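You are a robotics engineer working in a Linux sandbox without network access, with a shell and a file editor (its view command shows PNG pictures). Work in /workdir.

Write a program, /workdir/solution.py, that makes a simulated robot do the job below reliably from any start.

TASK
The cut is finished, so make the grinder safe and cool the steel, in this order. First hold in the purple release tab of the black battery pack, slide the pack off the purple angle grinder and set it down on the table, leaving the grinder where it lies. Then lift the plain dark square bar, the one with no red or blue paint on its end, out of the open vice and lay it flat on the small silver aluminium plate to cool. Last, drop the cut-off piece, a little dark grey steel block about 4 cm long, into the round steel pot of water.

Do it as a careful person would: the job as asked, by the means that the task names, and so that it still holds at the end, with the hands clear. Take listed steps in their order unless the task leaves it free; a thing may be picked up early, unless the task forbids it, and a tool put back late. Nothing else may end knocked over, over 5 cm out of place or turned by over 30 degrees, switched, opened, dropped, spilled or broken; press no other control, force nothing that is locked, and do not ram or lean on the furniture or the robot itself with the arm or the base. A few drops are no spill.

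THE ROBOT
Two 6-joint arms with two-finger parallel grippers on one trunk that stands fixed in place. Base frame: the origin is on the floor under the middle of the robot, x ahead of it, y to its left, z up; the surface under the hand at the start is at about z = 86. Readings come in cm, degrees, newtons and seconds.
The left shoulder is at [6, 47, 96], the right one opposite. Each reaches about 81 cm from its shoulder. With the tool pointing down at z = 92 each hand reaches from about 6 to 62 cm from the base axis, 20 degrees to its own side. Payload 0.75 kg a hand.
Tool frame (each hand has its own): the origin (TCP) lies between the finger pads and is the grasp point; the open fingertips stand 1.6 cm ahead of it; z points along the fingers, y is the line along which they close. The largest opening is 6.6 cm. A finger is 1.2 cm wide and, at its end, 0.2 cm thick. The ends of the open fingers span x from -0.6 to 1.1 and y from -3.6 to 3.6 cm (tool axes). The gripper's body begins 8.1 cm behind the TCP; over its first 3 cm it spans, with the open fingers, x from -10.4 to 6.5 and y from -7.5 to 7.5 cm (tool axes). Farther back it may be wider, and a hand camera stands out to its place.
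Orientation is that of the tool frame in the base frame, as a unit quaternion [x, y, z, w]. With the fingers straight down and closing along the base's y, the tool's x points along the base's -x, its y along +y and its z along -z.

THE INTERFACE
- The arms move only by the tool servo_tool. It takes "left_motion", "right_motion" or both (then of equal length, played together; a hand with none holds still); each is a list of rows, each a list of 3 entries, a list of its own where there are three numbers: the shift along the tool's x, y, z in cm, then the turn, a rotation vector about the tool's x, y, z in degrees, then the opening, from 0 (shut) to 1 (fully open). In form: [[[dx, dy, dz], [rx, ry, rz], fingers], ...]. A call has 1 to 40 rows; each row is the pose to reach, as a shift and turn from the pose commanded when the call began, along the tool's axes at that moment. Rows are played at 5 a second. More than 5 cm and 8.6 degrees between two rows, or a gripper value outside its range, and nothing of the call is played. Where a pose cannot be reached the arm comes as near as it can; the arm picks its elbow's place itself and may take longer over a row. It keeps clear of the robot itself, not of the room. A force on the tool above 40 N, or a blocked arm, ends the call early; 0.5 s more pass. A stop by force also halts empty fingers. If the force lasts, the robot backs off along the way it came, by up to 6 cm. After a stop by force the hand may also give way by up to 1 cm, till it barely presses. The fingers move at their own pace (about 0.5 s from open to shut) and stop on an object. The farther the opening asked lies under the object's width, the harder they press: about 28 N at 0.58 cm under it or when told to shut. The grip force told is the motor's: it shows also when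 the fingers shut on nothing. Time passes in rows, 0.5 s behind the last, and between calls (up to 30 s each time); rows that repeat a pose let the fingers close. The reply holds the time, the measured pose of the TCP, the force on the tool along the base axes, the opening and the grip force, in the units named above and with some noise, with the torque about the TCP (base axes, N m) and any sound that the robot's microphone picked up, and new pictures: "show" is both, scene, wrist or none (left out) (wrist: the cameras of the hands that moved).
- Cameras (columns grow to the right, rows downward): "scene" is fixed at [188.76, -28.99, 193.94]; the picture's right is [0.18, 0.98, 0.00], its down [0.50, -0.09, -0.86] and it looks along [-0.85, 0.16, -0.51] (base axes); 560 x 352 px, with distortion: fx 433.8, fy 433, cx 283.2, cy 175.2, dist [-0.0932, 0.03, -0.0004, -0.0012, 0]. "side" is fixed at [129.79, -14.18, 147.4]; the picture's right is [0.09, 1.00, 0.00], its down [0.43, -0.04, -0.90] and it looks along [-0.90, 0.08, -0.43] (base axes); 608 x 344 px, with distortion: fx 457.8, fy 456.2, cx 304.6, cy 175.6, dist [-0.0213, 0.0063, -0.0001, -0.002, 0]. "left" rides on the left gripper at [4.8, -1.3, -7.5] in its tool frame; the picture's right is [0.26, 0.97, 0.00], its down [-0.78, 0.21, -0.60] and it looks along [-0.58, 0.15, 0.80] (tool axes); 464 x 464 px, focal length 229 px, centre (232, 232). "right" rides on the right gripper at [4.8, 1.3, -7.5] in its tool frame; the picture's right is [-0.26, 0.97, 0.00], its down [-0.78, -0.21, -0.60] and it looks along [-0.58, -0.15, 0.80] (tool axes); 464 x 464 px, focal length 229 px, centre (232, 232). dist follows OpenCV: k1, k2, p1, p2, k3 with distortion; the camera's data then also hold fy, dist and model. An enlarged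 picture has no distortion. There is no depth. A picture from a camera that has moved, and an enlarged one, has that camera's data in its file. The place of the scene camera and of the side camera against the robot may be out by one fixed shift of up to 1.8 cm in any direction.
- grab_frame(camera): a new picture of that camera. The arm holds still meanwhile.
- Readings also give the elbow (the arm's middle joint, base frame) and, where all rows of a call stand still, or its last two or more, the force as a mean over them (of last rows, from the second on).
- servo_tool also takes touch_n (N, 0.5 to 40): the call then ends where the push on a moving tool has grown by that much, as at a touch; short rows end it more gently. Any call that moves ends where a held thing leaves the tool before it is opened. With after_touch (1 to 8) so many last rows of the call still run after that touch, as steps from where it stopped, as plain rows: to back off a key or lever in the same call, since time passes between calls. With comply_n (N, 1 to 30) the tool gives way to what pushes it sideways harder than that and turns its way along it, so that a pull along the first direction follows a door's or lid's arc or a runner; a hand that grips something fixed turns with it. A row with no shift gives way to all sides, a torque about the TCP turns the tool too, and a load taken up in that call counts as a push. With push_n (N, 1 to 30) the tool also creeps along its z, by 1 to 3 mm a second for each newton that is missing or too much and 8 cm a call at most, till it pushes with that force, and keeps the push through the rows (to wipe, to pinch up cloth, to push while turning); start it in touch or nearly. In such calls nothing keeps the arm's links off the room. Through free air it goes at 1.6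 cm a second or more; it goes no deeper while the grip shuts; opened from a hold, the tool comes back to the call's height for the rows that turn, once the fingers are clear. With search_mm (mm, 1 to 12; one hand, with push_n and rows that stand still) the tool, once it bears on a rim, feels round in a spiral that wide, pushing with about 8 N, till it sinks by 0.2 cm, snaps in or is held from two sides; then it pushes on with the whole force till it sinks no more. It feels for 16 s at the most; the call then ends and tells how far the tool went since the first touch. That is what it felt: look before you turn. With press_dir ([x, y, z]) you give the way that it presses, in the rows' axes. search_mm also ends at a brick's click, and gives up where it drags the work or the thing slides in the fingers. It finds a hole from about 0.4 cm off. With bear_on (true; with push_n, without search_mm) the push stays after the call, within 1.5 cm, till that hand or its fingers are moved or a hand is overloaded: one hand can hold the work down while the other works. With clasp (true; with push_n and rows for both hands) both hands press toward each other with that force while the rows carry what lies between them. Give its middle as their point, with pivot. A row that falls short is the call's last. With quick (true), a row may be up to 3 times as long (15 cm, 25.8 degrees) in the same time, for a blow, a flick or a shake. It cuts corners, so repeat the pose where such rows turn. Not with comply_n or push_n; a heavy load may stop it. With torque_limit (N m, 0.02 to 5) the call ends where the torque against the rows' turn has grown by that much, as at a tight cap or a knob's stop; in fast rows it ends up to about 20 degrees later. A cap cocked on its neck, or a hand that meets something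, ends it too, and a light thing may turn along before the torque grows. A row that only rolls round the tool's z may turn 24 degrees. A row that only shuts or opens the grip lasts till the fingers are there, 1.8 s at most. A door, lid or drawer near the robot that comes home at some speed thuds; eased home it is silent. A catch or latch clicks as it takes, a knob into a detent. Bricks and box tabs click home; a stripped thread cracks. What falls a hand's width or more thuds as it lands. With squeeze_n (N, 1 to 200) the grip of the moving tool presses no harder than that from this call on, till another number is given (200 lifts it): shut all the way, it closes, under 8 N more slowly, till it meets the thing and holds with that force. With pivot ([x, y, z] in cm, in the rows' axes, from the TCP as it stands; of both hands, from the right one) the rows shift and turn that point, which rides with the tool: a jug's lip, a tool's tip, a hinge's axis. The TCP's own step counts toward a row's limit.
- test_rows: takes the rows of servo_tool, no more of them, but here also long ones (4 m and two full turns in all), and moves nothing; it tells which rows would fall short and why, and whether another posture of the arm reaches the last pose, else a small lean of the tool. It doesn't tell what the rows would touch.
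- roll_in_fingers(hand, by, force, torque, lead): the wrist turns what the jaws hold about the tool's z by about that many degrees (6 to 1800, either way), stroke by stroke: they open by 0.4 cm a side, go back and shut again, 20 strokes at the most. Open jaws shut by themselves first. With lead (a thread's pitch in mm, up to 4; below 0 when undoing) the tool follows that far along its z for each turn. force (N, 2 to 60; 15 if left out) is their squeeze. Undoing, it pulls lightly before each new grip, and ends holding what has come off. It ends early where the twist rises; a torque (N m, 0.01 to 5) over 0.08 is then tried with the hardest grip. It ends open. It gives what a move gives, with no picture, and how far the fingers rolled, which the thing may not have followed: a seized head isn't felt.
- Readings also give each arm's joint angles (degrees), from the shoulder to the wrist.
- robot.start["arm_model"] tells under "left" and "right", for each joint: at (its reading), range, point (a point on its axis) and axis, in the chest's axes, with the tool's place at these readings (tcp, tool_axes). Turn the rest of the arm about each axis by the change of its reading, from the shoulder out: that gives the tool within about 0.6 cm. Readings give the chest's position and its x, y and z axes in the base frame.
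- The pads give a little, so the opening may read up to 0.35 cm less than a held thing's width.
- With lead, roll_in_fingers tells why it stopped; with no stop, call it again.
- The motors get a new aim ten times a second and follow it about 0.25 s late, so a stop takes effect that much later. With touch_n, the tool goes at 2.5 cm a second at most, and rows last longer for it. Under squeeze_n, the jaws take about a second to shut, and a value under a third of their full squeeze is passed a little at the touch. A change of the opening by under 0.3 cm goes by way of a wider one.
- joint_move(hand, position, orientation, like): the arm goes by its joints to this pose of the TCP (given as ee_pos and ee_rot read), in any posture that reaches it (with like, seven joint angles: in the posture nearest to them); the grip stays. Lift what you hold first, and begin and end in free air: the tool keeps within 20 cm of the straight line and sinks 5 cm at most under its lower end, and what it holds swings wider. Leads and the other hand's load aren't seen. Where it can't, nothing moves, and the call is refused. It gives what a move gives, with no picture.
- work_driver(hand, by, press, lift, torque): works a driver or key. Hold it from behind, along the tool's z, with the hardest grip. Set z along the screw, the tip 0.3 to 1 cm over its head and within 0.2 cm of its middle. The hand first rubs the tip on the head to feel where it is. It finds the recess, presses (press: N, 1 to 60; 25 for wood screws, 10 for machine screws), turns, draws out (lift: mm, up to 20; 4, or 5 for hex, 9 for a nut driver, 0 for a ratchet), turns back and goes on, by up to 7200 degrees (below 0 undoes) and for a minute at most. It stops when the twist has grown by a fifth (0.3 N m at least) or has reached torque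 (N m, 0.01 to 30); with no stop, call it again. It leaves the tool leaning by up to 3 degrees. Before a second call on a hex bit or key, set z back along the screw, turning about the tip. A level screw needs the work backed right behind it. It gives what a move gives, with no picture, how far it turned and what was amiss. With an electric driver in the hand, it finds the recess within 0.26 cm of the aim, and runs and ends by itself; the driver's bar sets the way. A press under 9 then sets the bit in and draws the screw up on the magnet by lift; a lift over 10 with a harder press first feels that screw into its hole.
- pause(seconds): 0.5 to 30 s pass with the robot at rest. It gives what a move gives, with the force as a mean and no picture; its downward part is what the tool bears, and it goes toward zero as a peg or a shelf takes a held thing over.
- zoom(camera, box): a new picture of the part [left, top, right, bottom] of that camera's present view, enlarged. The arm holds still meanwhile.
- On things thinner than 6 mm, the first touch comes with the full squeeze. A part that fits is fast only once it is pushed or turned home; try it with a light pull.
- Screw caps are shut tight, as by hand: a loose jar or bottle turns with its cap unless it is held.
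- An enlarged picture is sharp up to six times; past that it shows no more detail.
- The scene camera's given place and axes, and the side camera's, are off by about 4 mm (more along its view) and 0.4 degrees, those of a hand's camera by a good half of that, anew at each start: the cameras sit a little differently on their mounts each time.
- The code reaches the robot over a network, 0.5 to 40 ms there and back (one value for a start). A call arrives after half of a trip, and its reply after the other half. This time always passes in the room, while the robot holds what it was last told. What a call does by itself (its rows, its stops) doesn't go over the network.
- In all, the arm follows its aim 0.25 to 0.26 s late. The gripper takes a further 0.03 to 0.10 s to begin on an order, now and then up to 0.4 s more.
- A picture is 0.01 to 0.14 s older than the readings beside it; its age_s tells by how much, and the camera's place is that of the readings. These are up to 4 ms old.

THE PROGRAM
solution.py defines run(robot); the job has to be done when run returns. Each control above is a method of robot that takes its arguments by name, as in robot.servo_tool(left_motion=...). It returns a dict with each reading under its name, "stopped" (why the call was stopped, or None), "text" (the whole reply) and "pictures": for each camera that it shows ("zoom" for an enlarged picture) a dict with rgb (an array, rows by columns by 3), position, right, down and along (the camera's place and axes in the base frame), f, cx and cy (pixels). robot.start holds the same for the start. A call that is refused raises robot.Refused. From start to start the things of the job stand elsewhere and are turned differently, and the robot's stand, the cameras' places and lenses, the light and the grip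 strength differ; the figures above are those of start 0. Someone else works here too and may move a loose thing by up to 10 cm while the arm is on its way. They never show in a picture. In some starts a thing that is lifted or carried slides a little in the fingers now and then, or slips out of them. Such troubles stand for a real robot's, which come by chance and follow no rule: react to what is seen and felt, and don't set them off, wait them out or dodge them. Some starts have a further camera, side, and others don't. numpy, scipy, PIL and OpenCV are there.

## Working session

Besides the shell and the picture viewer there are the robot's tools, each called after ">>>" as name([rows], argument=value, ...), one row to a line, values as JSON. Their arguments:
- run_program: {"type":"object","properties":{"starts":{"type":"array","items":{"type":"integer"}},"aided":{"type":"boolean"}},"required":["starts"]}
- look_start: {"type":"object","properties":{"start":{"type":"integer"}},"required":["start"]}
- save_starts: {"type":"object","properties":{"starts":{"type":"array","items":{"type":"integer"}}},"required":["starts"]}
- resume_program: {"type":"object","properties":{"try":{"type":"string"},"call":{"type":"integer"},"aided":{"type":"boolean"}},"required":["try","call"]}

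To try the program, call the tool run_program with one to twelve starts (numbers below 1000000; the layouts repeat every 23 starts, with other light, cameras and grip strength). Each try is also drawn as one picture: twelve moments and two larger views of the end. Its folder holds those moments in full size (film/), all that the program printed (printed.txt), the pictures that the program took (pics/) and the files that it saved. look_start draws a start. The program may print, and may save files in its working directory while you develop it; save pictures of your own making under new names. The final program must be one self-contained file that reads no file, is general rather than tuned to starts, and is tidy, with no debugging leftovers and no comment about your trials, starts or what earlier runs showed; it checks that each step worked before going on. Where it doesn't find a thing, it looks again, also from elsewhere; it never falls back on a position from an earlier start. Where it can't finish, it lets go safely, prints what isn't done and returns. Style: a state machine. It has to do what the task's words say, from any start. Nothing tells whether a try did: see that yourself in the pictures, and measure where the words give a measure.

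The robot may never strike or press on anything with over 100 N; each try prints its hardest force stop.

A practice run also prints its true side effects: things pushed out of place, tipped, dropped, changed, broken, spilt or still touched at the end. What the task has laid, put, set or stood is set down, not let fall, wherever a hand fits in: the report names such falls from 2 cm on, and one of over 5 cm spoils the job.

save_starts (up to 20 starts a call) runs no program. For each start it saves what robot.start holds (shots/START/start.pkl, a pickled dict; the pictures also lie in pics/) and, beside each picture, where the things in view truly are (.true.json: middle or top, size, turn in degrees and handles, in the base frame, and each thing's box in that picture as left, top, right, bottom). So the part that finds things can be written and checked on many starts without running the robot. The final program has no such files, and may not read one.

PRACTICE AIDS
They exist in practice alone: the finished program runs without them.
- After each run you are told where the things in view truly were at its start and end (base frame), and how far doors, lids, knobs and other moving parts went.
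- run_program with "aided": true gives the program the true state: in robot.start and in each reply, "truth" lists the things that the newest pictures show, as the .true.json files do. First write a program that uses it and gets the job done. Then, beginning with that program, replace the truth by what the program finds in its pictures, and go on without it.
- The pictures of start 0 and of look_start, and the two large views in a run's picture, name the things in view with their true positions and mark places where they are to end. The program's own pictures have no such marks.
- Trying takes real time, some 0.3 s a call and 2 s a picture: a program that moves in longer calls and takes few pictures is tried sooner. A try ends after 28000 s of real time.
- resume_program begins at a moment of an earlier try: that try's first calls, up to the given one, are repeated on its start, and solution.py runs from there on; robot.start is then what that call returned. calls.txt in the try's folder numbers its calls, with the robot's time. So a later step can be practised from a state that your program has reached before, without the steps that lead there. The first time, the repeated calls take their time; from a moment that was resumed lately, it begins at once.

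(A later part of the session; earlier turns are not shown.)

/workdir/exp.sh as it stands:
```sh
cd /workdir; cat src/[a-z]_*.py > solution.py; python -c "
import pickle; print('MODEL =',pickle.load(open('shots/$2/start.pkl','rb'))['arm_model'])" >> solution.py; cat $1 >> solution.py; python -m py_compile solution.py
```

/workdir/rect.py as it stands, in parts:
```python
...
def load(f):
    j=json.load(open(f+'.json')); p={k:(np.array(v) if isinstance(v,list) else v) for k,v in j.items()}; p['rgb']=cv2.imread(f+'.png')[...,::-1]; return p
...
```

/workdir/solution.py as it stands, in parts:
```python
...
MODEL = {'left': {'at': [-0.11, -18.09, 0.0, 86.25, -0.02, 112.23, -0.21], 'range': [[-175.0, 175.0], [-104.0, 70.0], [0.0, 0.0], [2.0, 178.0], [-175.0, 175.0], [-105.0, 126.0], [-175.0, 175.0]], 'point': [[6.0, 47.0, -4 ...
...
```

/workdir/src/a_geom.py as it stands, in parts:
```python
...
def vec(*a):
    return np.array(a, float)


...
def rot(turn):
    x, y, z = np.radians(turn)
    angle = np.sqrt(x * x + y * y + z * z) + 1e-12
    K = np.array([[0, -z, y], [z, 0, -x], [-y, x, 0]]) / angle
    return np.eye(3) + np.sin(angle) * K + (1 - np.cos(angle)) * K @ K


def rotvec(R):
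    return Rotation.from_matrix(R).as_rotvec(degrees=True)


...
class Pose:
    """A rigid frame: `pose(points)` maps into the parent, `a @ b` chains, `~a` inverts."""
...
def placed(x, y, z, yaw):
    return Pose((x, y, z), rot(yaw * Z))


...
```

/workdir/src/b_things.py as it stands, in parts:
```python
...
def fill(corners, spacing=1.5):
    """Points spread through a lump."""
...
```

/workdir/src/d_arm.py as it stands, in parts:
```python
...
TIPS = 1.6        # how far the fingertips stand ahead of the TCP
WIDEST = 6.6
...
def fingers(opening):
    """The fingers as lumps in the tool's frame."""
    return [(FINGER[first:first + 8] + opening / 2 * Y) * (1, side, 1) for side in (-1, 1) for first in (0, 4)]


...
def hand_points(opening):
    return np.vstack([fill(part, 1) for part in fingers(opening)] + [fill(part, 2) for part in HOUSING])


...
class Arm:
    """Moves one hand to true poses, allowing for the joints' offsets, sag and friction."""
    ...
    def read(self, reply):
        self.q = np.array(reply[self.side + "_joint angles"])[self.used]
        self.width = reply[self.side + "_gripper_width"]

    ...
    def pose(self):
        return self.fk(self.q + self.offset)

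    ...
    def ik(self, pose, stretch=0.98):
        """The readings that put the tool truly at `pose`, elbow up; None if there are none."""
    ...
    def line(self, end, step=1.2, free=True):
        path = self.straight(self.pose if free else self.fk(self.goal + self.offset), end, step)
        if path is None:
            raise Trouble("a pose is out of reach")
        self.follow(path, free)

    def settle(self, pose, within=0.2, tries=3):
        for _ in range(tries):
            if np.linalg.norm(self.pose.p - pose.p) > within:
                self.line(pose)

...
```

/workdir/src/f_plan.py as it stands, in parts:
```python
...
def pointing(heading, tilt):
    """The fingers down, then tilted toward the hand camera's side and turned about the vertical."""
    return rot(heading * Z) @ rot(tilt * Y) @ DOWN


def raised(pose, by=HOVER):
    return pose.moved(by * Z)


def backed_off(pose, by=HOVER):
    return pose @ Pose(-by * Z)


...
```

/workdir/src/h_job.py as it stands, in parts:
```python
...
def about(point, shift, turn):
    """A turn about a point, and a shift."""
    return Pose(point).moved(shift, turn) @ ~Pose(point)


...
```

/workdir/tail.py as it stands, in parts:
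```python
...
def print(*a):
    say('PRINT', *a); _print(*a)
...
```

View /workdir/v/a.png

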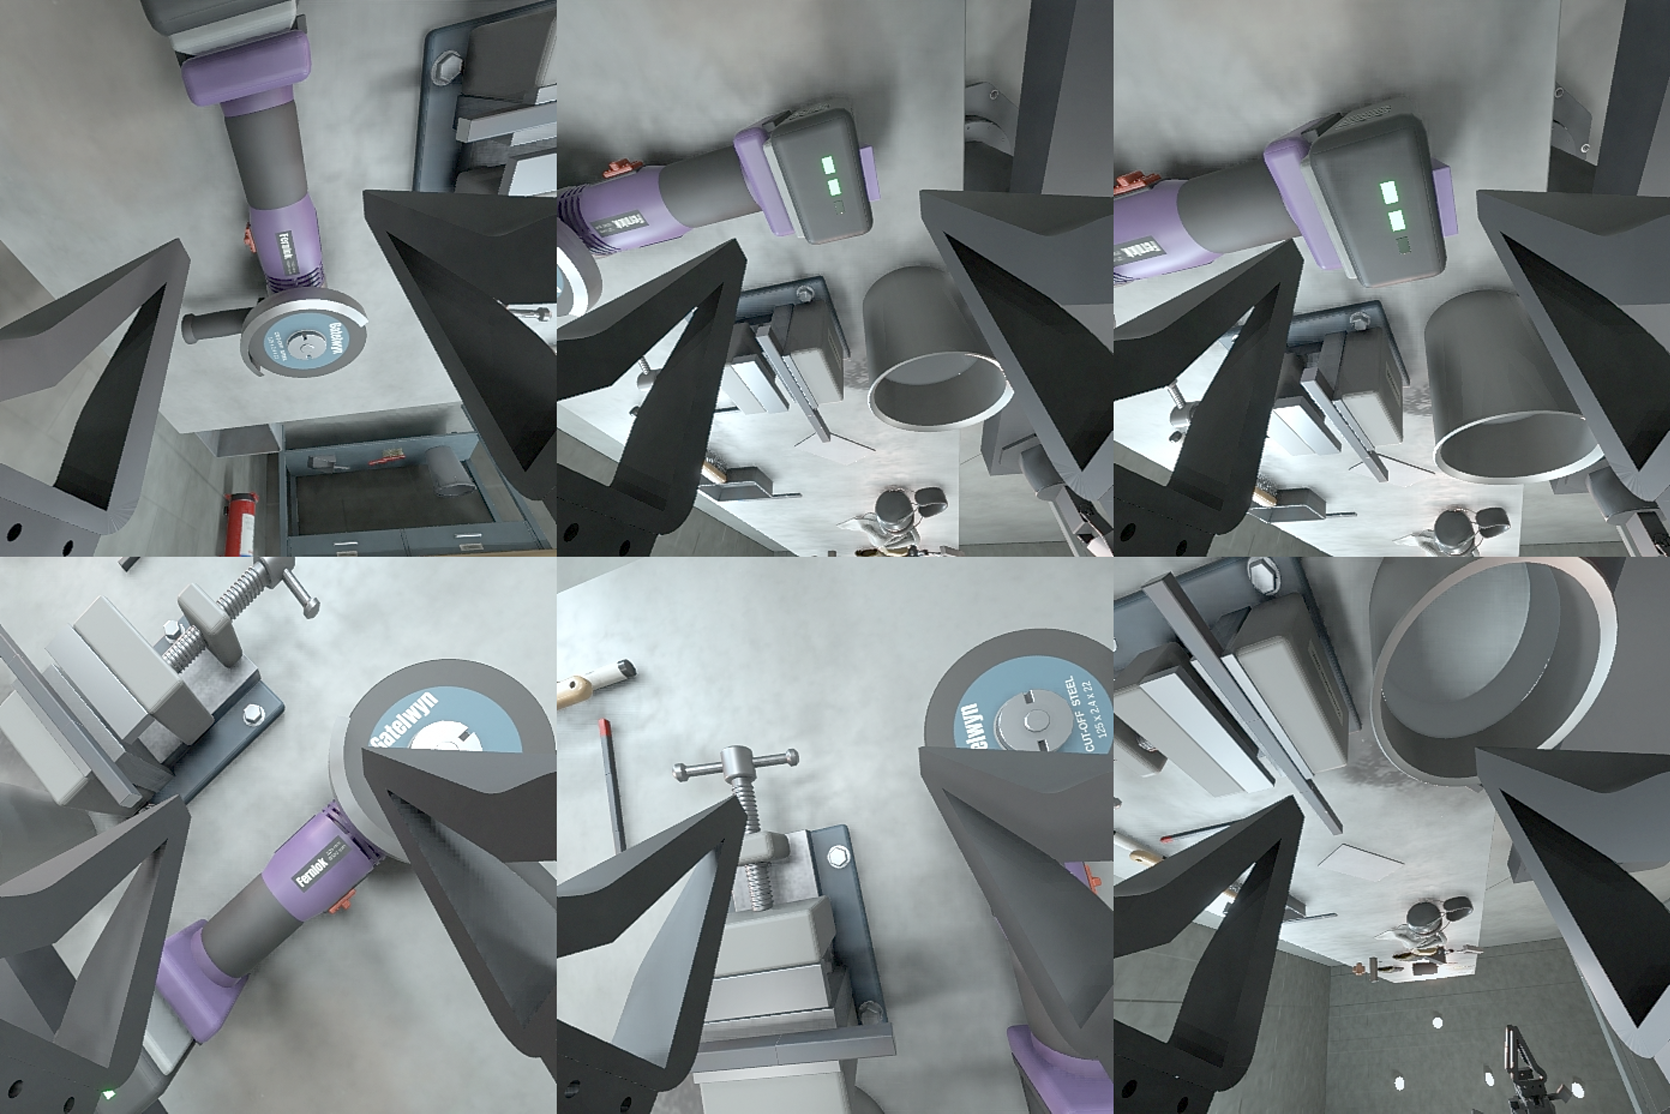

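```bash
cd /workdir; for f in e4 e5 e6 e7 e8 e9 e10; do echo "--- $f"; cat $f.py | cut -c1-220 | head -40; done
```

```text
--- e4
def run(robot):
    R=Arm(robot,'right'); R.offset=vec(1.22,-.24,.42,-1.96,-.9,-1.87)
    bat=vec(38.3,-30.5,92.15); G=Pose(bat+[-.28,0,4.35],rot(90*Z)@DOWN)
    R.swing(G.moved((0,0,10))); R.line(G.moved((0,0,3))); R.settle(G.moved((0,0,3))); shot(robot,'right','pre')
    R.line(G,step=.7); R.settle(G); shot(robot,'right','at')
    R.grip(0); tr(shot(robot,'right','shut'),'battery','grinder')
    for dz in(1,2,4,6,7,8,9):
        R.line(G.moved((0,0,dz)),step=.5); tr(zat(robot,'side',bat+[5,0,4],30,'up%d'%dz),'battery','grinder')
    shot(robot,'right','held')
    R.line(G.moved((-3,0,9)),step=.7); tr(zat(robot,'side',bat+[5,0,4],30,'back'),'battery','grinder')
    R.line(G.moved((-3,-12,9)),step=1)
    R.line(G.moved((-3,-12,1)),step=1)
    for dz in(0,-.5,-1,-1.5): R.line(G.moved((-3,-12,dz)),step=.3); tr(shot(robot,'scene'),'battery pack')
    R.grip(1); R.line(G.moved((-3,-12,8)),step=1); tr(shot(robot,'right','end'),'battery','grinder')
--- e5
def state(robot,R,tag):
    o=robot.grab_frame(camera='right'); T={t['name']:t for t in o['truth']}
    b=T['battery pack']; g=T['angle grinder']; p=R.pose
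    print('  ##',tag,'tcp',p.p,rotvec(p.R@(rot(90*Z)@DOWN).T),'F',R.reply['right_contact_force'],R.reply['right_wrist_torque'],'pack',b['centre'],b['yaw'],b['tilt'],'gr',g['centre'],g['foot_top_z'],'tab',T.get('battery r
    return b
def run(robot):
    R=Arm(robot,'right'); R.offset=vec(1.22,-.24,.42,-1.96,-.9,-1.87)
    bat=vec(38.3,-30.5,92.15); yaw=0
    R.swing(Pose(bat+[0,0,12],rot(90*Z)@DOWN))
    G=placed(*bat,yaw)@Pose([-.28,0,5.0],rot(90*Z)@DOWN)
    U=G@Pose((0,0,-3))
    R.line(U); R.settle(U); R.line(G,step=.7); R.settle(G,.15,2)
    R.grip(0); state(robot,R,'shut')
    for dz in(.3,.6,.9,1.2):
        R.line(G.moved((0,0,dz)),step=.3); R.line(G.moved((0,0,dz)),step=.3); state(robot,R,dz)
    C=Pose(bat+[2.6,0,-1]); 
    for t in [(0,1,0),(0,2,0),(0,3,0),(0,4,0),(0,2,0),(0,0,0),(0,-1,0),(0,-2,0),(0,-3,0),(0,0,0),(2,1,0),(-2,1,0),(0,1,2),(0,1,-2),(0,0,0)]:
        g=(C.moved((0,0,1.2),t))@~C@G
        R.line(g); state(robot,R,t)
    R.line(G.moved((0,0,.2)),step=.3); R.grip(1); R.line(U)
--- e6
def run(robot):
    R=Arm(robot,'right'); L=Arm(robot,'left')
    for P,Rm in [([30,-20,112],DOWN),([35,-12,110],rot(45*Z)@DOWN),([38,-15,106],rot(90*Z)@DOWN),([38,-15,106],rot(-70*Z)@DOWN),([30,-47,115],DOWN)]:
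        R.swing(Pose(P,Rm)); shot(robot,'right','r')
    for P,Rm in [([30,14,112],DOWN),([36,20,108],rot(-45*Z)@DOWN),([47.6,12,106],rot(-40*X)@rot(-90*Z)@DOWN),([40,-2,110],rot(-55*Z)@rot(-50*Y)@DOWN),([40,-2,110],rot(-55*Z)@rot(-50*Y)@DOWN@rot(90*Z))]:
        L.swing(Pose(P,Rm)); shot(robot,'left','l')
    zat(robot,'scene',[40,3,112],40,'g');zat(robot,'side',[40,3,112],40,'g')
--- e7
def run(robot):
    R=Arm(robot,'right'); R.offset=vec(1.22,-.24,.42,-1.96,-.9,-1.87)
    bat=vec(38.3,-30.5,92.15); yaw=0
    R.swing(Pose([38,-42,112],rot(-90*Z)@DOWN))
    for P,Rm in [([40,-40,96],rot(35*X)@rot(-90*Z)@DOWN),([38,-42,93],rot(40*X)@rot(-90*Z)@DOWN),([38,-42,110],rot(-90*Z)@DOWN),([29,-36,106],DOWN@rot(0*Z))]:
        R.line(Pose(P,Rm)); o=shot(robot,'right','r'); p=o['pictures']['right']; d=bat+[2,0,-1]-p['position']; z=d@p['along']; c=232+p['f']*vec(d@p['right'],d@p['down'])/z; r=8*p['f']/z
        shot(robot,'right','rz',np.clip([c[0]-r,c[1]-r,c[0]+r,c[1]+r],0,464))
    R.swing(Pose(bat+[0,0,12],rot(90*Z)@DOWN))
    G=placed(*bat,yaw)@Pose([-.28,0,5.0],rot(90*Z)@DOWN)
    U=G@Pose((0,0,-3))
    R.line(U); R.settle(U); R.line(G,step=.7); R.settle(G,.15,2)
    R.grip(0); state(robot,R,'shut')
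    for h in(2,3,5):
        r=robot.servo_tool(right_motion=[[[0,0,-h],[0,0,0],0]]*2,quick=True); R.read(r); R.tell('jerk',G); state(robot,R,h); zat(robot,'side',bat+[5,0,4],30,'z')
        R.line(G.moved((0,0,.2)),step=.3); state(robot,R,'down')
    R.grip(1); R.line(U)
--- e8
def run(robot):
    R=Arm(robot,'right'); R.offset=vec(-2.16, -0.05, -0.36, 4.38, 0.92, -1.59)
    L=Arm(robot,'left'); L.offset=vec(-0.28, -0.19, 0.15, 1.02, -0.39, -0.63)
    bat=vec(38.3,-15.5,92.15); yaw=0
    R.swing(Pose([32,-30,112],DOWN)); R.swing(Pose(bat+[0,0,12],rot(-90*Z)@DOWN))
    G=placed(*bat,yaw)@Pose([-.28,0,4.9],rot(-90*Z)@DOWN)
    U=G@Pose((0,0,-3))
    R.line(U); R.settle(U); R.line(G,step=.7); R.settle(G,.15,2)
    R.grip(0); state(robot,R,'shut')
    Rl=rot(-60*Z)@rot(-58*Y)@DOWN@rot(180*Z)
    if Rl[2,0]>0: Rl=Rl@rot(180*Z)
    print(Rl)
    H=Pose([51,-15.0,92.2],Rl)@Pose((0,0,-1.6))
    L.opening=0
    L.swing(H.moved((-3,12,16))); L.line(H.moved((0,0,6))); zat(robot,'side',bat+[8,4,6],40,'z'); L.line(H.moved((0,0,1)),step=.7); 
    L.line(H.moved((0,0,-2.5)),step=.5);  zat(robot,'side',bat+[8,4,6],40,'z'); zat(robot,'scene',bat+[8,4,6],40,'z'); state(robot,R,'held')
    for dz in(.5,1,1.5,2,2.5,3,4,5,6,7,8,9,10):
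        R.line(G.moved((0,0,dz)),step=.3); state(robot,R,dz)
        if dz in(3,6,9): zat(robot,'side',bat+[8,4,6],40,'z')
        if R.width<4: break
--- e9
def run(robot):
    R=Arm(robot,'right'); R.offset=vec(1.22,-.24,.42,-1.96,-.9,-1.87)
    bat=vec(38.3,-30.5,92.15); yaw=0
    R.swing(Pose(bat+[0,0,12],rot(90*Z)@DOWN))
    def at(x,z,lean): return Pose(bat+[x,0,z],rot(lean*Y)@rot(90*Z)@DOWN)@Pose((0,0,-1.6))
    U=at(-.28,6,0); R.line(U); R.settle(U); R.line(at(-.28,3.7,0),step=.5); state(robot,R,'at')
    G=at(-.2,2.85,12); R.line(G,step=.3); state(robot,R,'lean'); shot(robot,'right','r'); zat(robot,'side',bat+[3,0,3],12,'z')
    D=G.moved((0,0,-.6)); R.line(D,step=.3); state(robot,R,'pressed');  zat(robot,'side',bat+[3,0,3],12,'z')
    R.opening=0; R.line(D); R.line(D); state(robot,R,'shut'); shot(robot,'right','r'); zat(robot,'side',bat+[3,0,3],12,'z')
    C=Pose(bat+[2.7,0,2.27])
    for t in (3,6,9,12):
        g=C.moved((0,0,-.4),t*Y)@~C@G
        r=R.line(g); state(robot,R,t); print(r['right_wrist_torque']); zat(robot,'side',bat+[3,0,3],12,'z')
        if 'pop' in r.get('heard',''): break
    for dz in (1,2,3):
        R.line(G.moved((0,0,dz)),step=.3); state(robot,R,dz)
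--- e10
def run(robot):
    L=Arm(robot,'left'); L.offset=vec(1.97,.01,.36,-4.25,-1.23,-5.44)
    Rm=rot(-40*X)@rot(-90*Z)@DOWN
    print(Rm)
    G=Pose([47.6,-10+7.0,95.1+.6],Rm); U=G@Pose((0,0,-5))
    L.opening=.6
    L.swing(Pose([45,12,110],Rm)); L.line(U); L.settle(U); shot(robot,'left','l'); L.line(G,step=.7); L.settle(G,.15,2); shot(robot,'left','l')
    L.grip(0); tr(zat(robot,'side',G.p,30,'z'),'square')
    L.line(G.moved((0.3,.5,2.5)),step=.4); tr(zat(robot,'side',G.p,30,'z'),'square'); shot(robot,'left','l')
    L.line(G.moved((0,10,7)),step=1.5); tr(zat(robot,'side',L.pose.p,40,'z'),'square')
    robot.pause(seconds=10); tr(zat(robot,'scene',L.pose.p,40,'z'),'square')
    T=Pose([39.6,24,87.0],rot(-46*Z))@~Pose([47.6,-7.5,95.1])@G
    L.swing(T.moved((0,0,10))); L.line(T.moved((0,0,4))); tr(zat(robot,'side',T.p,40,'z'),'square');  shot(robot,'left','l')
    for dz in(1,.5,0,-.5):
        L.line(T.moved((0,0,dz)),step=.4); tr(zat(robot,'side',T.p,30,'z2'),'square')
    L.grip(.5); L.line(L.pose.moved((0,0,6))); tr(shot(robot,'left','l'),'square')
    L.line(L.pose.moved((0,0,12)))
    Rm=rot(-49*Z)@DOWN
    G=Pose([34.1,8,87.9],Rm); U=G.moved((0,0,6))
    L.swing(G.moved((0,0,20))); shot(robot,'left','l'); L.line(U); L.settle(U); shot(robot,'left','l'); L.line(G,step=.7); L.grip(0); L.line(G.moved((0,0,20)));  tr(shot(robot,'left','l'),'sample')
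    D=Pose([33,-10,98],rot(-60*Z)@rot(-25*Y)@DOWN)
    L.swing(D.moved((0,2,8))); shot(robot,'left','l'); L.line(D); shot(robot,'left','l'); L.grip(.5); shot(robot,'left','l'); L.line(D.moved((0,2,8))); L.grip(1); tr(shot(robot,'left','l'),'sample')
```

```bash
cd /workdir; python - <<'E'
import pickle
s=pickle.load(open('shots/1/start.pkl','rb'))
print(s['arm_model']['right']['range'])
E
for r in 007 008 009 010 011 012 013 014 015 016; do echo "--- $r"; cat runs/${r}_*/printed.txt runs/${r}_*/out.txt 2>/dev/null | cut -c1-200 | tail -14; done
```

```text
[[-175.0, 175.0], [-104.0, 70.0], [0.0, 0.0], [2.0, 178.0], [-175.0, 175.0], [-105.0, 126.0], [-175.0, 175.0]]
--- 007
line right [ 35.02 -42.5   96.5 ] err [0.2  0.13 1.59] [ 0.71 -2.75 -0.14] F [-10.0, 2.1, 36.5] w 4.92 25.6 None []
     battery pack [35.4, -42.3, 92.1] 6.0 0 None
line right [ 35.02 -42.5   96.  ] err [0.19 0.13 2.15] [ 0.72 -2.85 -0.14] F [2.8, 0.6, 5.6] w 4.92 24.9 stopped in row 2 (right hand): the force on the tool passed its limit at 40 N (the readings are
     battery pack [35.5, -42.3, 92.1] 6.0 0 None
line right [ 35.02 -42.5   95.5 ] err [0.19 0.13 2.6 ] [ 0.74 -3.05  0.26] F [3.6, 0.4, 5.7] w 4.92 25.8 stopped in row 8 (right hand): the force on the tool passed its limit at 42 N (the readings are
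     battery pack [35.5, -42.3, 92.1] 6.0 0 None
line right [ 35.02 -42.5   95.  ] err [0.18 0.11 3.05] [ 0.6  -3.38  0.43] F [2.6, 0.6, 7.1] w 4.88 24.7 stopped in row 8 (right hand): the force on the tool passed its limit at 40 N (the readings are
     battery pack [35.5, -42.3, 92.1] 6.0 0 None
grip right [ 35.25 -42.41  98.11] err [0. 0. 0.] [0. 0. 0.] F [-7.0, -1.0, -3.0] w 6.59 0.1 None ['stops so far:3, the hardest at 42 N']
line right [ 35.02 -42.5  104.5 ] err [ 0.08 -0.06  0.4 ] [ 0.21 -0.8  -0.16] F [-12.7, -2.0, -9.3] w 6.59 0.2 None ['stops so far:3, the hardest at 42 N']
     angle grinder [50.0, -44.9, 90.8] 6.0 0 None
     battery release tab [32.8, -42.6, 96.2] None None -0.0
     battery pack [35.5, -42.3, 92.1] 6.0 0 None
     grinder switch [52.1, -43.9, 89.6] None None 0.0
--- 008
=== trial 4.1 0
line right [ 36.72 -30.    99.25] err [ 0.02 -0.03  0.51] [ 0.44 -0.83 -0.05] F [-13.5, -6.3, -6.7] w 6.57 0.1 None []
line right [ 36.72 -30.    99.25] err [ 0.03  0.05 -0.  ] [0.08 0.22 0.01] F [-10.0, -5.1, -4.5] w 6.57 0.0 None []
line right [ 36.72 -30.    96.25] err [0.18 0.13 0.04] [ 0.01 -0.04  0.16] F [2.4, 1.1, 6.8] w 6.57 0.2 None []
line right [ 36.72 -30.    96.25] err [ 0.06 -0.12 -0.12] [-0.07 -0.09 -0.01] F [13.8, 8.7, 2.8] w 6.57 0.1 None []
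line right [ 36.72 -30.    96.25] err [-0.03 -0.13 -0.07] [-0.14  0.22 -0.24] F [-0.8, -1.2, -8.4] w 6.57 0.0 None []
grip right [ 36.73 -30.1   96.23] err [0. 0. 0.] [0. 0. 0.] F [-0.4, -1.9, -6.7] w 5.3 28.1 None ['heard:click']
      pack [36.9, -30.1, 92.2] -1.0 0 grinder [50.9, -34.6, 90.8] [86.0, 95.6] 0 tab 11.3
line right [ 36.72 -30.    97.75] err [-0.2  -0.11 -0.82] [-0.59  1.23 -0.18] F [-3.2, -4.5, -23.2] w 5.3 28.0 None []
      pack [36.6, -30.1, 92.8] -1.0 1 grinder [50.6, -34.6, 91.2] [86.0, 96.3] 1 tab 10.8
line right [ 36.72 -30.    96.45] err [-0.08  0.06  0.17] [-0.12  0.57 -0.41] F [9.7, 5.3, -5.4] w 5.3 28.0 None []
grip right [ 36.84 -29.9   97.12] err [0. 0. 0.] [0. 0. 0.] F [8.1, 3.0, -0.9] w 6.58 0.0 None []
line right [ 36.72 -30.    99.25] err [0.13 0.1  0.52] [ 0.74 -1.36 -0.05] F [-0.3, 0.4, -10.2] w 6.58 0.1 None []
      pack [36.7, -29.9, 92.1] -2.0 0 grinder [50.7, -34.5, 90.8] [86.0, 95.6] 0 tab -0.0
--- 009
  ## (0, 0, 0) tcp [ 37.89 -30.58  99.14] [ 0.49 -1.6   0.13] F [-16.1, -8.4, -17.7] [0.07, -0.37, -0.07] pack [37.8, -30.5, 93.8] 0.0 3 gr [51.8, -34.7, 91.6] [85.9, 97.4] tab 14.0
line right [ 38.13 -30.71  98.4 ] err [-0.11  0.27  0.17] [ 0.23 -0.08 -0.06] F [-19.8, -6.4, -15.1] w 5.27 27.4 None []
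  ## (2, 1, 0) tcp [ 38.01 -30.44  98.57] [ 2.23  0.92 -0.06] F [-19.8, -6.4, -15.1] [0.08, -0.66, -0.13] pack [38.0, -30.4, 93.0] 0.0 2 gr [52.0, -34.6, 91.2] [85.9, 96.5] tab 14.0
line right [ 38.13 -30.29  98.4 ] err [-0.    0.03  0.04] [ 0.24  0.38 -0.36] F [-18.8, -9.6, -14.9] w 5.27 27.9 None []
  ## (-2, 1, 0) tcp [ 38.12 -30.26  98.44] [-1.76  1.39 -0.35] F [-18.8, -9.6, -14.9] [0.54, -0.52, -0.2] pack [38.1, -30.3, 92.9] 0.0 1 gr [52.1, -34.6, 91.2] [85.9, 96.4] tab 14.0
line right [ 38.13 -30.6   98.4 ] err [ 0.28 -0.06 -0.2 ] [-0.54  0.25 -1.07] F [17.1, 7.8, -6.9] w 5.27 27.9 None []
  ## (0, 1, 2) tcp [ 38.41 -30.66  98.2 ] [-0.53  1.26  0.93] F [17.1, 7.8, -6.9] [-0.4, 0.15, -0.38] pack [38.4, -30.7, 92.7] 1.0 1 gr [52.5, -34.7, 91.1] [86.0, 96.1] tab 14.0
line right [ 38.13 -30.4   98.4 ] err [ 0.21 -0.   -0.28] [-0.12 -0.11  2.38] F [23.4, 8.4, -10.1] w 5.27 27.8 None []
  ## (0, 1, -2) tcp [ 38.33 -30.41  98.12] [-0.14  0.89  0.38] F [23.4, 8.4, -10.1] [-0.29, 0.34, 0.31] pack [38.4, -30.4, 92.5] 0.0 1 gr [52.5, -34.6, 91.0] [85.9, 96.0] tab 14.0
line right [ 38.02 -30.5   98.35] err [-0.    0.06 -0.27] [-0.22  0.18  0.08] F [23.7, 9.8, -10.8] w 5.27 27.6 None []
  ## (0, 0, 0) tcp [ 38.02 -30.44  98.08] [-0.22  0.18  0.08] F [23.7, 9.8, -10.8] [-0.09, 0.86, 0.28] pack [38.1, -30.4, 92.5] 0.0 1 gr [52.2, -34.6, 91.0] [86.0, 96.0] tab 14.0
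line right [ 38.02 -30.5   97.35] err [-0.09  0.25  0.43] [ 0.88 -0.27 -0.34] F [11.7, 7.3, 8.4] w 5.27 28.0 None []
grip right [ 38.05 -30.33  97.78] err [0. 0. 0.] [0. 0. 0.] F [3.8, 2.6, 1.0] w 6.6 0.0 None []
line right [ 38.02 -30.5  100.15] err [ 0.03 -0.06  0.88] [ 0.7  -1.6  -0.43] F [-0.9, -0.2, -9.7] w 6.6 0.0 None []
--- 010
swing right [ 30. -20. 112.] err [ 0.2   0.13 -0.24] [0.11 0.52 0.25] F [-8.9, -11.8, -9.4] w 6.58 0.0 None []
swing right [ 35. -12. 110.] err [ 0.09  0.23 -0.42] [-0.26  0.09 -0.27] F [-14.1, -17.8, -13.9] w 6.58 0.0 None []
swing right [ 38. -15. 106.] err [-0.05  0.22 -0.48] [-0.31  0.5   0.36] F [15.8, 17.3, 8.7] w 6.58 0.1 None []
swing right [ 38. -15. 106.] err [-0.09  0.16  0.02] [ 0.17 -0.08 -0.04] F [2.1, 1.0, -4.9] w 6.58 0.0 None []
swing right [ 30. -47. 115.] err [-0.32 -0.01  0.39] [ 0.1  -0.94 -0.32] F [11.5, 1.8, 8.1] w 6.58 0.1 None []
swing left [ 30.  14. 112.] err [ 0.08 -0.07 -0.19] [0.03 0.09 0.02] F [10.9, -18.2, 11.4] w 6.59 0.0 None []
swing left [ 36.  20. 108.] err [0.04 0.05 0.02] [-0.08 -0.39  0.16] F [13.5, -13.7, 8.3] w 6.59 0.0 None []
swing left [ 47.6  12.  106. ] err [-0.   -0.02 -0.33] [0.44 0.16 0.15] F [-16.9, 8.4, -4.4] w 6.59 0.0 None []
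swing left [ 40.  -2. 110.] err [ 0.07 -0.02 -0.34] [ 0.04  0.39 -0.26] F [10.6, -13.7, 3.9] w 6.59 0.1 None []
swing left [ 40.  -2. 110.] err [0.03 0.07 0.08] [ 0.24 -0.52 -0.09] F [4.1, -3.9, -3.9] w 6.59 0.0 None []
--- 011
jerk right [ 38.02 -30.5   97.15] err [-0.27 -0.14  0.56] [-0.95  1.6   0.28] F [-13.3, -9.0, -19.8] w 5.29 27.9 None []
  ## 2 tcp [ 37.75 -30.64  97.71] [-0.95  1.6   0.28] F [-13.3, -9.0, -19.8] pack [37.8, -30.7, 92.8] 0.0 1 gr [51.9, -34.9, 91.1] [86.0, 96.3] tab 14.0
line right [ 38.02 -30.5   97.35] err [-0.01  0.22  0.15] [ 0.16  0.71 -0.58] F [14.2, 8.1, -8.3] w 5.3 28.0 None []
  ## down tcp [ 38.01 -30.28  97.5 ] [ 0.16  0.71 -0.58] F [14.2, 8.1, -8.3] pack [38.1, -30.3, 92.5] -1.0 1 gr [52.1, -34.7, 91.0] [85.9, 96.1] tab 14.0
jerk right [ 38.02 -30.5   97.15] err [0.07 0.01 2.04] [-0.51  1.82 -0.53] F [4.6, 3.2, -28.0] w 5.34 28.4 None []
  ## 3 tcp [ 38.09 -30.49  99.19] [-0.51  1.82 -0.53] F [4.6, 3.2, -28.0] pack [37.9, -30.6, 94.2] 0.0 4 gr [51.9, -34.8, 91.8] [85.9, 97.8] tab 12.6
line right [ 38.02 -30.5   97.35] err [0.13 0.31 1.13] [ 0.57 -1.1  -0.55] F [15.9, 10.3, -7.5] w 5.34 28.0 None []
  ## down tcp [ 38.15 -30.19  98.48] [ 0.57 -1.1  -0.55] F [15.9, 10.3, -7.5] pack [38.1, -30.3, 93.3] -1.0 2 gr [52.1, -34.7, 91.4] [85.9, 96.9] tab 14.0
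jerk right [ 38.02 -30.5   97.15] err [-0.01  0.02  7.09] [ 1.4  -3.15 -0.14] F [2.3, 1.8, -7.5] w 0.0 21.0 None []
  ## 5 tcp [ 38.01 -30.48 104.24] [ 1.4  -3.15 -0.14] F [2.3, 1.8, -7.5] pack [37.5, -30.5, 92.1] 0.0 0 gr [51.5, -34.8, 90.8] [86.0, 95.6] tab -0.0
line right [ 38.02 -30.5   97.35] err [-0.01 -0.02  6.96] [ 1.36 -3.29 -0.13] F [4.9, 1.7, 2.7] w 0.0 20.3 stopped in row 1 (right hand): the held thing left the tool; the commanded pose is now the me
  ## down tcp [ 38.01 -30.52 104.31] [ 1.36 -3.29 -0.13] F [4.9, 1.7, 2.7] pack [37.5, -30.5, 92.1] 0.0 0 gr [51.5, -34.8, 90.8] [86.0, 95.6] tab -0.0
grip right [ 38.   -30.49 104.31] err [0. 0. 0.] [0. 0. 0.] F [1.6, -0.1, 1.5] w 6.61 0.1 None []
line right [ 38.02 -30.5  100.15] err [-0.02  0.1   0.59] [ 0.5  -0.58  0.01] F [-0.1, 0.8, 5.5] w 6.61 0.0 None []
--- 012
line right [ 38.02 -15.5  101.05] err [-0.19 -0.05 -0.1 ] [-0.42  0.5   0.28] F [-6.3, -0.7, -18.8] w 5.27 31.7 None []
  ## 4 tcp [ 37.83 -15.55 100.95] [  -0.78   -0.65 -179.72] F [-6.3, -0.7, -18.8] pack [37.7, -15.5, 96.0] 1.0 1 gr [52.3, -20.0, 90.8] [86.0, 95.6] tab 14.0
line right [ 38.02 -15.5  102.05] err [-0.2  -0.06 -0.  ] [-0.35  0.42  0.28] F [-8.6, -2.2, -18.9] w 5.27 31.5 None []
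  ## 5 tcp [ 37.82 -15.56 102.05] [  -0.67   -0.54 -179.72] F [-8.6, -2.2, -18.9] pack [37.7, -15.5, 97.2] 1.0 1 gr [52.3, -20.0, 90.8] [86.0, 95.6] tab 14.0
line right [ 38.02 -15.5  103.05] err [-0.21 -0.07  0.07] [-0.28  0.35  0.08] F [-7.9, 0.8, -16.0] w 5.27 32.1 None []
  ## 6 tcp [ 37.81 -15.57 103.12] [  -0.55   -0.43 -179.92] F [-7.9, 0.8, -16.0] pack [37.7, -15.6, 98.2] 1.0 0 gr [52.3, -20.0, 90.8] [86.0, 95.6] tab 14.0
line right [ 38.02 -15.5  104.05] err [ 0.24 -0.27  0.17] [ 0.   -0.21 -0.62] F [-12.1, -6.9, -13.8] w 5.27 31.6 None []
  ## 7 tcp [ 38.26 -15.77 104.22] [ -0.34  -0.   179.38] F [-12.1, -6.9, -13.8] pack [38.2, -15.8, 99.3] 0.0 0 gr [52.3, -20.0, 90.8] [86.0, 95.6] tab 14.0
line right [ 38.02 -15.5  105.05] err [ 0.41 -0.36  0.32] [ 0.07 -0.71 -0.85] F [-14.6, -15.2, -18.3] w 5.27 31.8 None []
  ## 8 tcp [ 38.43 -15.86 105.37] [ -1.11  -0.11 179.14] F [-14.6, -15.2, -18.3] pack [38.4, -15.9, 100.4] 0.0 1 gr [52.3, -20.0, 90.8] [86.0, 95.6] tab 14.0
line right [ 38.02 -15.5  106.05] err [ 0.23 -0.1   0.57] [ 0.28 -0.92 -0.47] F [-15.8, -17.9, -17.7] w 5.27 31.5 None []
  ## 9 tcp [ 38.25 -15.6  106.62] [ -1.44  -0.44 179.52] F [-15.8, -17.9, -17.7] pack [38.2, -15.6, 101.8] 0.0 1 gr [52.3, -20.0, 90.8] [86.0, 95.6] tab 14.0
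line right [ 38.02 -15.5  107.05] err [0.14 0.06 0.4 ] [ 0.63 -0.58  0.19] F [-15.6, -17.2, -16.7] w 5.27 32.0 None []
  ## 10 tcp [ 38.16 -15.44 107.45] [   0.91    0.99 -179.8 ] F [-15.6, -17.2, -16.7] pack [38.1, -15.5, 102.5] 1.0 1 gr [52.3, -20.0, 90.8] [86.0, 95.6] tab 14.0
--- 013
  ## 6 tcp [ 38.75 -30.34  97.92] [ 1.16 15.59  0.25] F [-0.4, -0.4, 1.1] pack [38.4, -30.5, 92.1] 0.0 0 gr [52.5, -34.7, 90.8] [86.0, 95.6] tab -0.0
[0.16, -0.6, -0.06]
line right [ 38.8  -30.5   96.14] err [0.08 0.13 1.71] [ 1.15 -2.04 -0.13] F [-17.7, -6.8, 10.0] w 5.5 28.0 None ['stops so far:5, the hardest at 41 N']
  ## 9 tcp [ 38.88 -30.37  97.85] [ 1.16 18.95  0.08] F [-17.7, -6.8, 10.0] pack [38.4, -30.5, 92.1] 0.0 0 gr [52.5, -34.7, 90.8] [86.0, 95.6] tab -0.0
[-0.09, -1.19, -0.15]
line right [ 38.93 -30.5   96.25] err [0.03 0.2  1.29] [ 0.99 -1.03  0.07] F [-20.3, -8.5, 21.8] w 5.69 28.4 None ['stops so far:5, the hardest at 41 N']
  ## 12 tcp [ 38.96 -30.3   97.54] [ 0.96 22.97  0.27] F [-20.3, -8.5, 21.8] pack [38.4, -30.5, 92.1] 0.0 0 gr [52.5, -34.7, 90.8] [86.0, 95.6] tab -0.0
[-0.15, -0.98, -0.01]
line right [ 38.43 -30.5   97.57] err [0.22 0.17 0.48] [ 0.65 -0.19  0.01] F [11.3, 3.3, 29.1] w 5.33 27.3 None ['stops so far:5, the hardest at 41 N']
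  ## 1 tcp [ 38.65 -30.33  98.04] [ 0.65 11.81  0.08] F [11.3, 3.3, 29.1] pack [38.4, -30.5, 92.1] 0.0 0 gr [52.5, -34.7, 90.8] [86.0, 95.6] tab 2.4
line right [ 38.43 -30.5   98.57] err [ 0.2   0.18 -0.54] [ 0.15 -0.39  0.13] F [-2.4, -0.7, 5.0] w 5.31 28.3 None ['stops so far:5, the hardest at 41 N']
  ## 2 tcp [ 38.63 -30.32  98.03] [ 0.13 11.61  0.15] F [-2.4, -0.7, 5.0] pack [38.4, -30.5, 92.1] 0.0 0 gr [52.5, -34.7, 90.8] [86.0, 95.6] tab 2.4
line right [ 38.43 -30.5   99.57] err [-0.13 -0.2  -1.36] [-1.22  1.48  0.77] F [-14.2, -6.8, -18.2] w 5.31 28.3 None ['stops so far:5, the hardest at 41 N']
  ## 3 tcp [ 38.3  -30.7   98.21] [-1.3  13.48  0.64] F [-14.2, -6.8, -18.2] pack [38.0, -31.0, 92.2] 1.0 0 gr [52.2, -35.0, 90.8] [86.0, 95.7] tab -0.0
--- 014
line right [ 38.43 -30.5   95.97] err [ 0.12 -0.07  0.82] [ 0.31 -0.77 -0.1 ] F [2.9, 0.5, 28.6] w 6.57 0.0 None []
  ## pressed tcp [ 38.56 -30.57  96.78] [ 0.32 11.23 -0.07] F [2.9, 0.5, 28.6] pack [38.3, -30.5, 92.1] 0.0 0 gr [52.4, -34.7, 90.8] [86.0, 95.6] tab 1.1
line right [ 38.43 -30.5   95.97] err [ 0.06 -0.03  0.67] [ 0.31 -0.77 -0.03] F [1.3, -2.8, 36.6] w 5.53 27.7 None ['heard:click']
line right [ 38.43 -30.5   95.97] err [0.06 0.04 0.73] [ 0.35 -0.95 -0.13] F [0.3, 0.2, 2.2] w 5.53 27.9 stopped in row 3 (right hand): the force on the tool passed its limit at 44 N (the readings are
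  ## shut tcp [ 38.49 -30.46  96.69] [ 0.36 11.05 -0.09] F [0.3, 0.2, 2.2] pack [38.4, -30.5, 92.1] 0.0 0 gr [52.5, -34.7, 90.8] [86.0, 95.6] tab 14.0
line right [ 38.55 -30.5   96.3 ] err [0.07 0.   0.53] [ 0.46 -0.63  0.04] F [-16.5, -4.6, -4.0] w 5.56 27.8 None ['heard:pop', 'stops so far:1, the hardest at 44 N']
  ## 3 tcp [ 38.62 -30.5   96.82] [ 0.45 14.37  0.1 ] F [-16.5, -4.6, -4.0] pack [38.3, -30.5, 92.3] 0.0 3 gr [52.5, -34.7, 90.8] [86.0, 95.6] tab 14.0
[-0.01, -0.63, -0.05]
line right [ 38.43 -30.5   97.57] err [ 0.16 -0.02 -0.47] [-0.4   0.66  0.12] F [19.2, 6.9, -3.8] w 5.56 28.3 None ['stops so far:1, the hardest at 44 N']
  ## 1 tcp [ 38.59 -30.52  97.09] [-0.41 12.66  0.08] F [19.2, 6.9, -3.8] pack [38.4, -30.6, 92.5] 0.0 1 gr [52.5, -34.7, 90.8] [86.0, 95.6] tab 14.0
line right [ 38.43 -30.5   98.57] err [-0.04 -0.07 -0.07] [-0.12  0.16 -0.16] F [-0.4, -0.2, -16.0] w 5.54 28.5 None ['stops so far:1, the hardest at 44 N']
  ## 2 tcp [ 38.39 -30.57  98.5 ] [-0.1  12.16 -0.17] F [-0.4, -0.2, -16.0] pack [38.2, -30.5, 94.0] 0.0 1 gr [52.5, -34.7, 90.8] [86.0, 95.6] tab 14.0
line right [ 38.43 -30.5   99.57] err [ 0.   -0.05 -0.03] [-0.15  0.17 -0.29] F [0.1, -0.7, -16.3] w 5.54 27.9 None ['stops so far:1, the hardest at 44 N']
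  ## 3 tcp [ 38.44 -30.55  99.53] [-0.12 12.17 -0.31] F [0.1, -0.7, -16.3] pack [38.2, -30.5, 95.0] 0.0 1 gr [52.5, -34.7, 90.8] [86.0, 95.6] tab 14.0
--- 015
line left [ 42.92  27.05 104.22] err [-0.08  0.03  0.09] [-0.02 -0.04 -0.12] F [-3.8, 0.0, -9.6] w 3.27 0.0 None []
swing left [ 34.1   8.  107.9] err [-0.18 -0.24  0.16] [-0.11 -0.37 -0.2 ] F [-11.4, 16.0, -9.1] w 3.27 0.1 None []
line left [34.1  8.  93.9] err [-0.02 -0.01  0.27] [-0.14 -0.16 -0.07] F [3.0, -3.9, 6.8] w 3.27 0.1 None []
line left [34.1  8.  93.9] err [-0.01  0.01 -0.05] [-0.17  0.06  0.07] F [3.1, -3.5, 6.6] w 3.27 0.0 None []
line left [34.1  8.  87.9] err [ 0.05 -0.   -0.13] [ 0.29 -0.08 -0.26] F [2.9, -4.2, 6.5] w 3.27 0.0 None []
grip left [34.16  8.01 87.77] err [0. 0. 0.] [0. 0. 0.] F [0.5, -0.1, 6.9] w 1.1 27.4 None []
line left [ 34.1   8.  107.9] err [ 0.11 -0.11 -0.36] [0.29 0.27 0.52] F [-17.6, 21.2, -15.1] w 1.1 27.8 None []
     steel sample [34.1, 8.1, 106.4] -49.0 0 None
swing left [ 33.  -8. 106.] err [ 0.11  0.04 -0.69] [0.75 0.33 0.17] F [-15.1, 27.1, -12.0] w 1.1 27.5 None []
line left [ 33. -10.  98.] err [-0.13 -0.05 -0.53] [ 0.41  0.26 -0.13] F [3.9, -7.9, 6.7] w 1.1 28.5 None []
grip left [ 32.87 -10.05  97.47] err [0. 0. 0.] [0. 0. 0.] F [-5.6, 11.4, -0.9] w 3.29 0.0 None []
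line left [ 33.  -8. 106.] err [ 0.08 -0.04 -0.44] [0.33 0.3  0.02] F [-15.6, 28.4, -12.9] w 3.29 0.0 None []
grip left [ 33.11  -8.12 105.15] err [0. 0. 0.] [0. 0. 0.] F [7.3, -15.6, 10.7] w 6.57 0.0 None []
     steel sample [33.5, -10.8, 87.0] -60.0 0 None
--- 016
   leads pot  0.75[ 0.2  -0.52  0.  ] 0.25[14.6   9.36  0.  ]
   leads bar vice 0.84[-0.04 -0.4   0.25]
   leads plate None 0.87[-0.08 -0.32  1.  ] 0.41[-17.52 -65.6   46.  ] 0.41[-17.52 -46.6   48.13]
   leads piece None 0.73[ 0.06 -0.56 -4.57] 0.62[ 27.96 -20.38 -33.85] 0.48[ 45.66  11.7  -50.29]
== find_pack call 4 t 36
PRINT find_pack: there is no clear way for the arm
== recover call 4 t 36
== give_up call 4 t 36
== finish call 4 t 36
PRINT finish: there is no clear way for the arm
PRINT Not done: the pack is not off the grinder and on the table
PRINT Not done: the bar is not on the plate
PRINT Not done: the piece is not in the pot
END t 36
```

```bash
cd /workdir; cat > t5.py <<'E'
import pickle,sys
exec(''.join(open('src/'+f).read() for f in sorted(__import__('os').listdir('src')) if f.endswith('.py')))
np.set_printoptions(precision=1,suppress=True,linewidth=200)
class Rb: pass
rb=Rb(); rb.start=pickle.load(open('shots/1/start.pkl','rb'))
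a=Arm(rb,'right')
for xy in ((38.3,-30.5),(38.3,-15.5),(43.3,-25.5)):
  seat=placed(*xy,86.85,0)
  for hd in (90,-90):
    for phi in (0,30,45,60,78):
        T=seat@backed_off(Pose((-.2,1.2,8.0),rot(phi*X)@pointing(hd,0)),TIPS)
        print(xy,hd,phi,a.ik(T),a.ik(raised(T,10)),T(hand_points(6.6))[:,2].min().round(1))
E
python t5.py
```

```text
(38.3, -30.5) 90 0 [ 28.9   4.1 103.5  -0.   72.4 -61.1] [ 28.9   1.4  87.5  -0.   91.1 -61.1] 94.8
(38.3, -30.5) 90 30 [ 12.2  -0.7 115.4  33.3  62.7 -92.8] [ 12.2  -5.6 101.2  29.8  79.1 -82.2] 94.5
(38.3, -30.5) 90 45 [   4.4    1.4  120.3   50.8   65.3 -111. ] [  4.4  -5.8 108.   46.   78.3 -95.7] 94.4
(38.3, -30.5) 90 60 [  -1.7    6.5  124.    65.3   72.2 -127.1] [  -1.7   -3.5  114.4   61.1   81.1 -109.1] 93.7
(38.3, -30.5) 90 78 [  -6.    16.1  126.5   77.9   84.  -142.6] [  -6.     2.3  120.8   76.7   88.4 -123.6] 90.3
(38.3, -30.5) -90 0 [ 28.9   4.1 103.5   0.   72.4 118.8] [ 28.9   1.4  87.5   0.   91.1 118.9] 94.8
(38.3, -30.5) -90 30 [ 12.2  -0.7 115.4  33.4  62.7  87.2] [ 12.2  -5.6 101.2  29.9  79.1  97.8] 94.5
(38.3, -30.5) -90 45 [  4.4   1.4 120.3  50.9  65.3  69. ] [  4.4  -5.8 108.   46.1  78.3  84.3] 94.4
(38.3, -30.5) -90 60 [ -1.7   6.5 124.   65.4  72.2  52.8] [ -1.7  -3.5 114.4  61.2  81.2  70.9] 90.7
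(38.3, -30.5) -90 78 [ -6.   16.2 126.4  78.   84.1  37.3] [ -6.    2.3 120.8  76.7  88.4  56.3] 86.3
(38.3, -15.5) 90 0 [ 45.6  21.1  79.4  -0.   79.6 -44.5] [ 45.6  20.7  60.7  -0.   98.6 -44.5] 94.8
(38.3, -15.5) 90 30 [ 34.4   9.8 101.7  30.4  54.5 -70.6] [ 34.4   5.8  87.5  25.9  70.7 -60.9] 94.5
(38.3, -15.5) 90 45 [ 28.6   8.6 110.6  53.9  50.2 -93.8] [ 28.6   2.2  98.7  44.5  62.3 -77. ] 94.4
(38.3, -15.5) 90 60 [  23.6   11.   117.5   77.5   54.3 -118.1] [ 23.6   1.7 108.2  66.   60.2 -97. ] 93.7
(38.3, -15.5) 90 78 [  19.9   18.5  122.2   97.8   68.1 -140.2] [  19.9    5.4  116.8   90.    66.9 -120.1] 90.3
(38.3, -15.5) -90 0 [ 45.5  21.1  79.4   0.   79.5 135.5] [ 45.5  20.7  60.7   0.   98.5 135.5] 94.8
(38.3, -15.5) -90 30 [ 34.3   9.8 101.7  30.5  54.5 109.3] [ 34.3   5.8  87.5  26.   70.6 119. ] 94.5
(38.3, -15.5) -90 45 [ 28.5   8.6 110.6  54.1  50.2  86.1] [ 28.5   2.2  98.7  44.6  62.3 102.9] 94.4
(38.3, -15.5) -90 60 [ 23.6  11.  117.5  77.6  54.4  61.8] [ 23.6   1.7 108.2  66.1  60.3  82.9] 90.7
(38.3, -15.5) -90 78 [ 19.9  18.5 122.2  97.9  68.2  39.8] [ 19.9   5.4 116.8  90.1  66.9  59.8] 86.3
(43.3, -25.5) 90 0 [ 31.5  16.6  86.2  -0.   77.2 -58.5] [ 31.5  15.3  68.8  -0.   95.9 -58.6] 94.8
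(43.3, -25.5) 90 30 [ 17.8  10.  101.5  32.4  62.6 -85.9] [ 17.8   5.9  87.3  29.   78.4 -76.1] 94.5
(43.3, -25.5) 90 45 [  11.4   10.8  107.6   51.2   62.7 -103.9] [ 11.4   4.6  95.7  45.9  74.7 -89.3] 94.4
(43.3, -25.5) 90 60 [   6.2   14.5  112.2   68.1   68.  -120.8] [   6.2    5.7  103.    62.7   75.5 -103.6] 93.7
(43.3, -25.5) 90 78 [   2.5   22.3  115.3   83.6   79.5 -136.8] [   2.5   10.3  109.9   80.8   81.8 -119.4] 90.3
(43.3, -25.5) -90 0 [ 31.5  16.6  86.2   0.   77.2 121.4] [ 31.5  15.3  68.8   0.   95.8 121.4] 94.8
(43.3, -25.5) -90 30 [ 17.8  10.  101.5  32.5  62.6  94. ] [ 17.8   6.   87.3  29.1  78.3 103.9] 94.5
(43.3, -25.5) -90 45 [ 11.4  10.8 107.6  51.3  62.7  76. ] [11.4  4.6 95.7 46.  74.7 90.6] 94.4
(43.3, -25.5) -90 60 [  6.2  14.5 112.2  68.2  68.1  59.2] [  6.2   5.7 103.   62.8  75.6  76.4] 90.7
(43.3, -25.5) -90 78 [  2.5  22.4 115.2  83.7  79.5  43.2] [  2.5  10.3 109.9  80.9  81.9  60.6] 86.3
```

```bash
cd /workdir; cat > e12.py <<'E'
import pickle
np.set_printoptions(precision=2,suppress=True,linewidth=200)
_f=open('out.txt','w')
def say(*a): _f.write(' '.join(map(str,a))+'\n'); _f.flush()
class Rb:
    def __init__(s,robot):
        s.r=robot; s.start=dict(robot.start); s.S=200
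        if 'arm_model' not in s.start: s.start['arm_model']=MODEL
    def servo_tool(s,**k):
        s.last=s.r.servo_tool(squeeze_n=s.S,**k); return s.last
def run(robot):
    rb=Rb(robot); a=Arm(rb,'right'); a.offset=OFFSET
    def truth():
        t={t['name']:t for t in robot.grab_frame(camera='right')['truth']}; return t
    def go(p,step=.4,free=False):
        try: a.line(p,step,free)
        except Trouble as t: say('   stop',str(t)[:90])
        e=rotvec(a.pose.R@p.R.T)
        log.append(f"[{a.pose.p[2]-p.p[2]:.2f} e{e[0]:.1f},{e[1]:.1f} Fz{rb.last['right_contact_force'][2]:.0f} w{a.width} {rb.last.get('heard','')}]")
        return 'pop' in a.heard
    def grip(o):
        try: a.grip(o); a.grip(o)
        except Trouble as t: say('   stop',str(t)[:90])
        log.append(f"<Fz{rb.last['right_contact_force'][2]:.0f} w{a.width} g{rb.last['right_grip_force']} {a.heard}>")
    def trial(phi,lean,y,press,moves):
        R=rot(lean*Y)@rot(phi*X)@pointing(90,0)
        H=backed_off(Pose((-.25,y,0),R),TIPS)
        pts=H(np.vstack([fill(p,.1) for p in fingers(5.5)[0::2]])); pts=pts[(pts[:,0]>0)&(np.abs(pts[:,1])<3.3)]
        low=pts[pts[:,2].argmin()]; H=raised(H,7.57-low[2]); F=vec(2.7,low[1],7.57)
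        Up=seat@backed_off(Pose((-.28,y,0),rot(phi*X)@pointing(90,0)),TIPS); Up=raised(Up,(seat@H).p[2]-Up.p[2])
        a.line(raised(a.pose,max(103-a.pose.p[2],.1))); a.line(raised(Up,6)); a.settle(raised(Up,4.2),.12,3); a.line(raised(Up,1),.5)
        go(raised(seat@H,-press),.3); a.heard=''; grip(0)
        for (roll,more,dx,dz) in moves:
            if go(seat@about(F,vec(dx,0,dz),(roll,more,0))@H): break
        popped='pop' in a.heard
        if popped:
            t=truth(); log.append(str((t['battery pack']['centre'],t['battery pack']['tilt'],t['angle grinder']['centre'],t.get('battery release tab',{}).get('moved'))))
            go(raised(seat@H,-.6))
        grip(WIDEST); go(raised(Up,1),.5,True); a.line(raised(Up,5),.6)
        return popped
    seat=SEAT
    for name,args in METHODS:
        for S in SQUEEZES:
            rb.S=S; log=[]; p=trial(*args); say(name,S,'POP' if p else '-',*log)
            t=truth().get('battery pack')
            if t: seat=placed(t['centre'][0]+BIAS[0],t['centre'][1]+BIAS[1],86.85,t['yaw']+.2); say('      now',t['centre'],t['yaw'],t['tilt'])
            if not p: break
OFFSET=vec(0.23,-0.02,0.05,0.97,-0.03,-3.07); SEAT=placed(37.97,-30.43,86.85,0.2); BIAS=(-.33,.07)
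SQUEEZES=(200,17,14,11)
METHODS=[('lean2',(0,2,0,.6,[(0,3,0,-.6),(0,6,0,-.6),(0,9,0,-.6),(0,12,0,-.6)])),
 ('hard',(0,12,0,.7,[(0,3,0,-1.1),(0,6,0,-1.1),(0,9,0,-1.1)])),
 ('push',(0,10,0,.5,[(0,0,.6,-.6),(0,3,.6,-.6),(0,6,.6,-.6),(0,9,.6,-.6)])),
 ('t45',(45,1,1.0,.4,[(-3,2,0,-.4),(-6,4,0,-.4),(-9,6,0,-.4)])),
 ('t78',(78,1,1.0,.4,[(3,1,0,-.4),(6,2,0,-.4),(9,3,0,-.4)]))]
E
bash exp.sh e12.py 1
```

```text
(no output)
```

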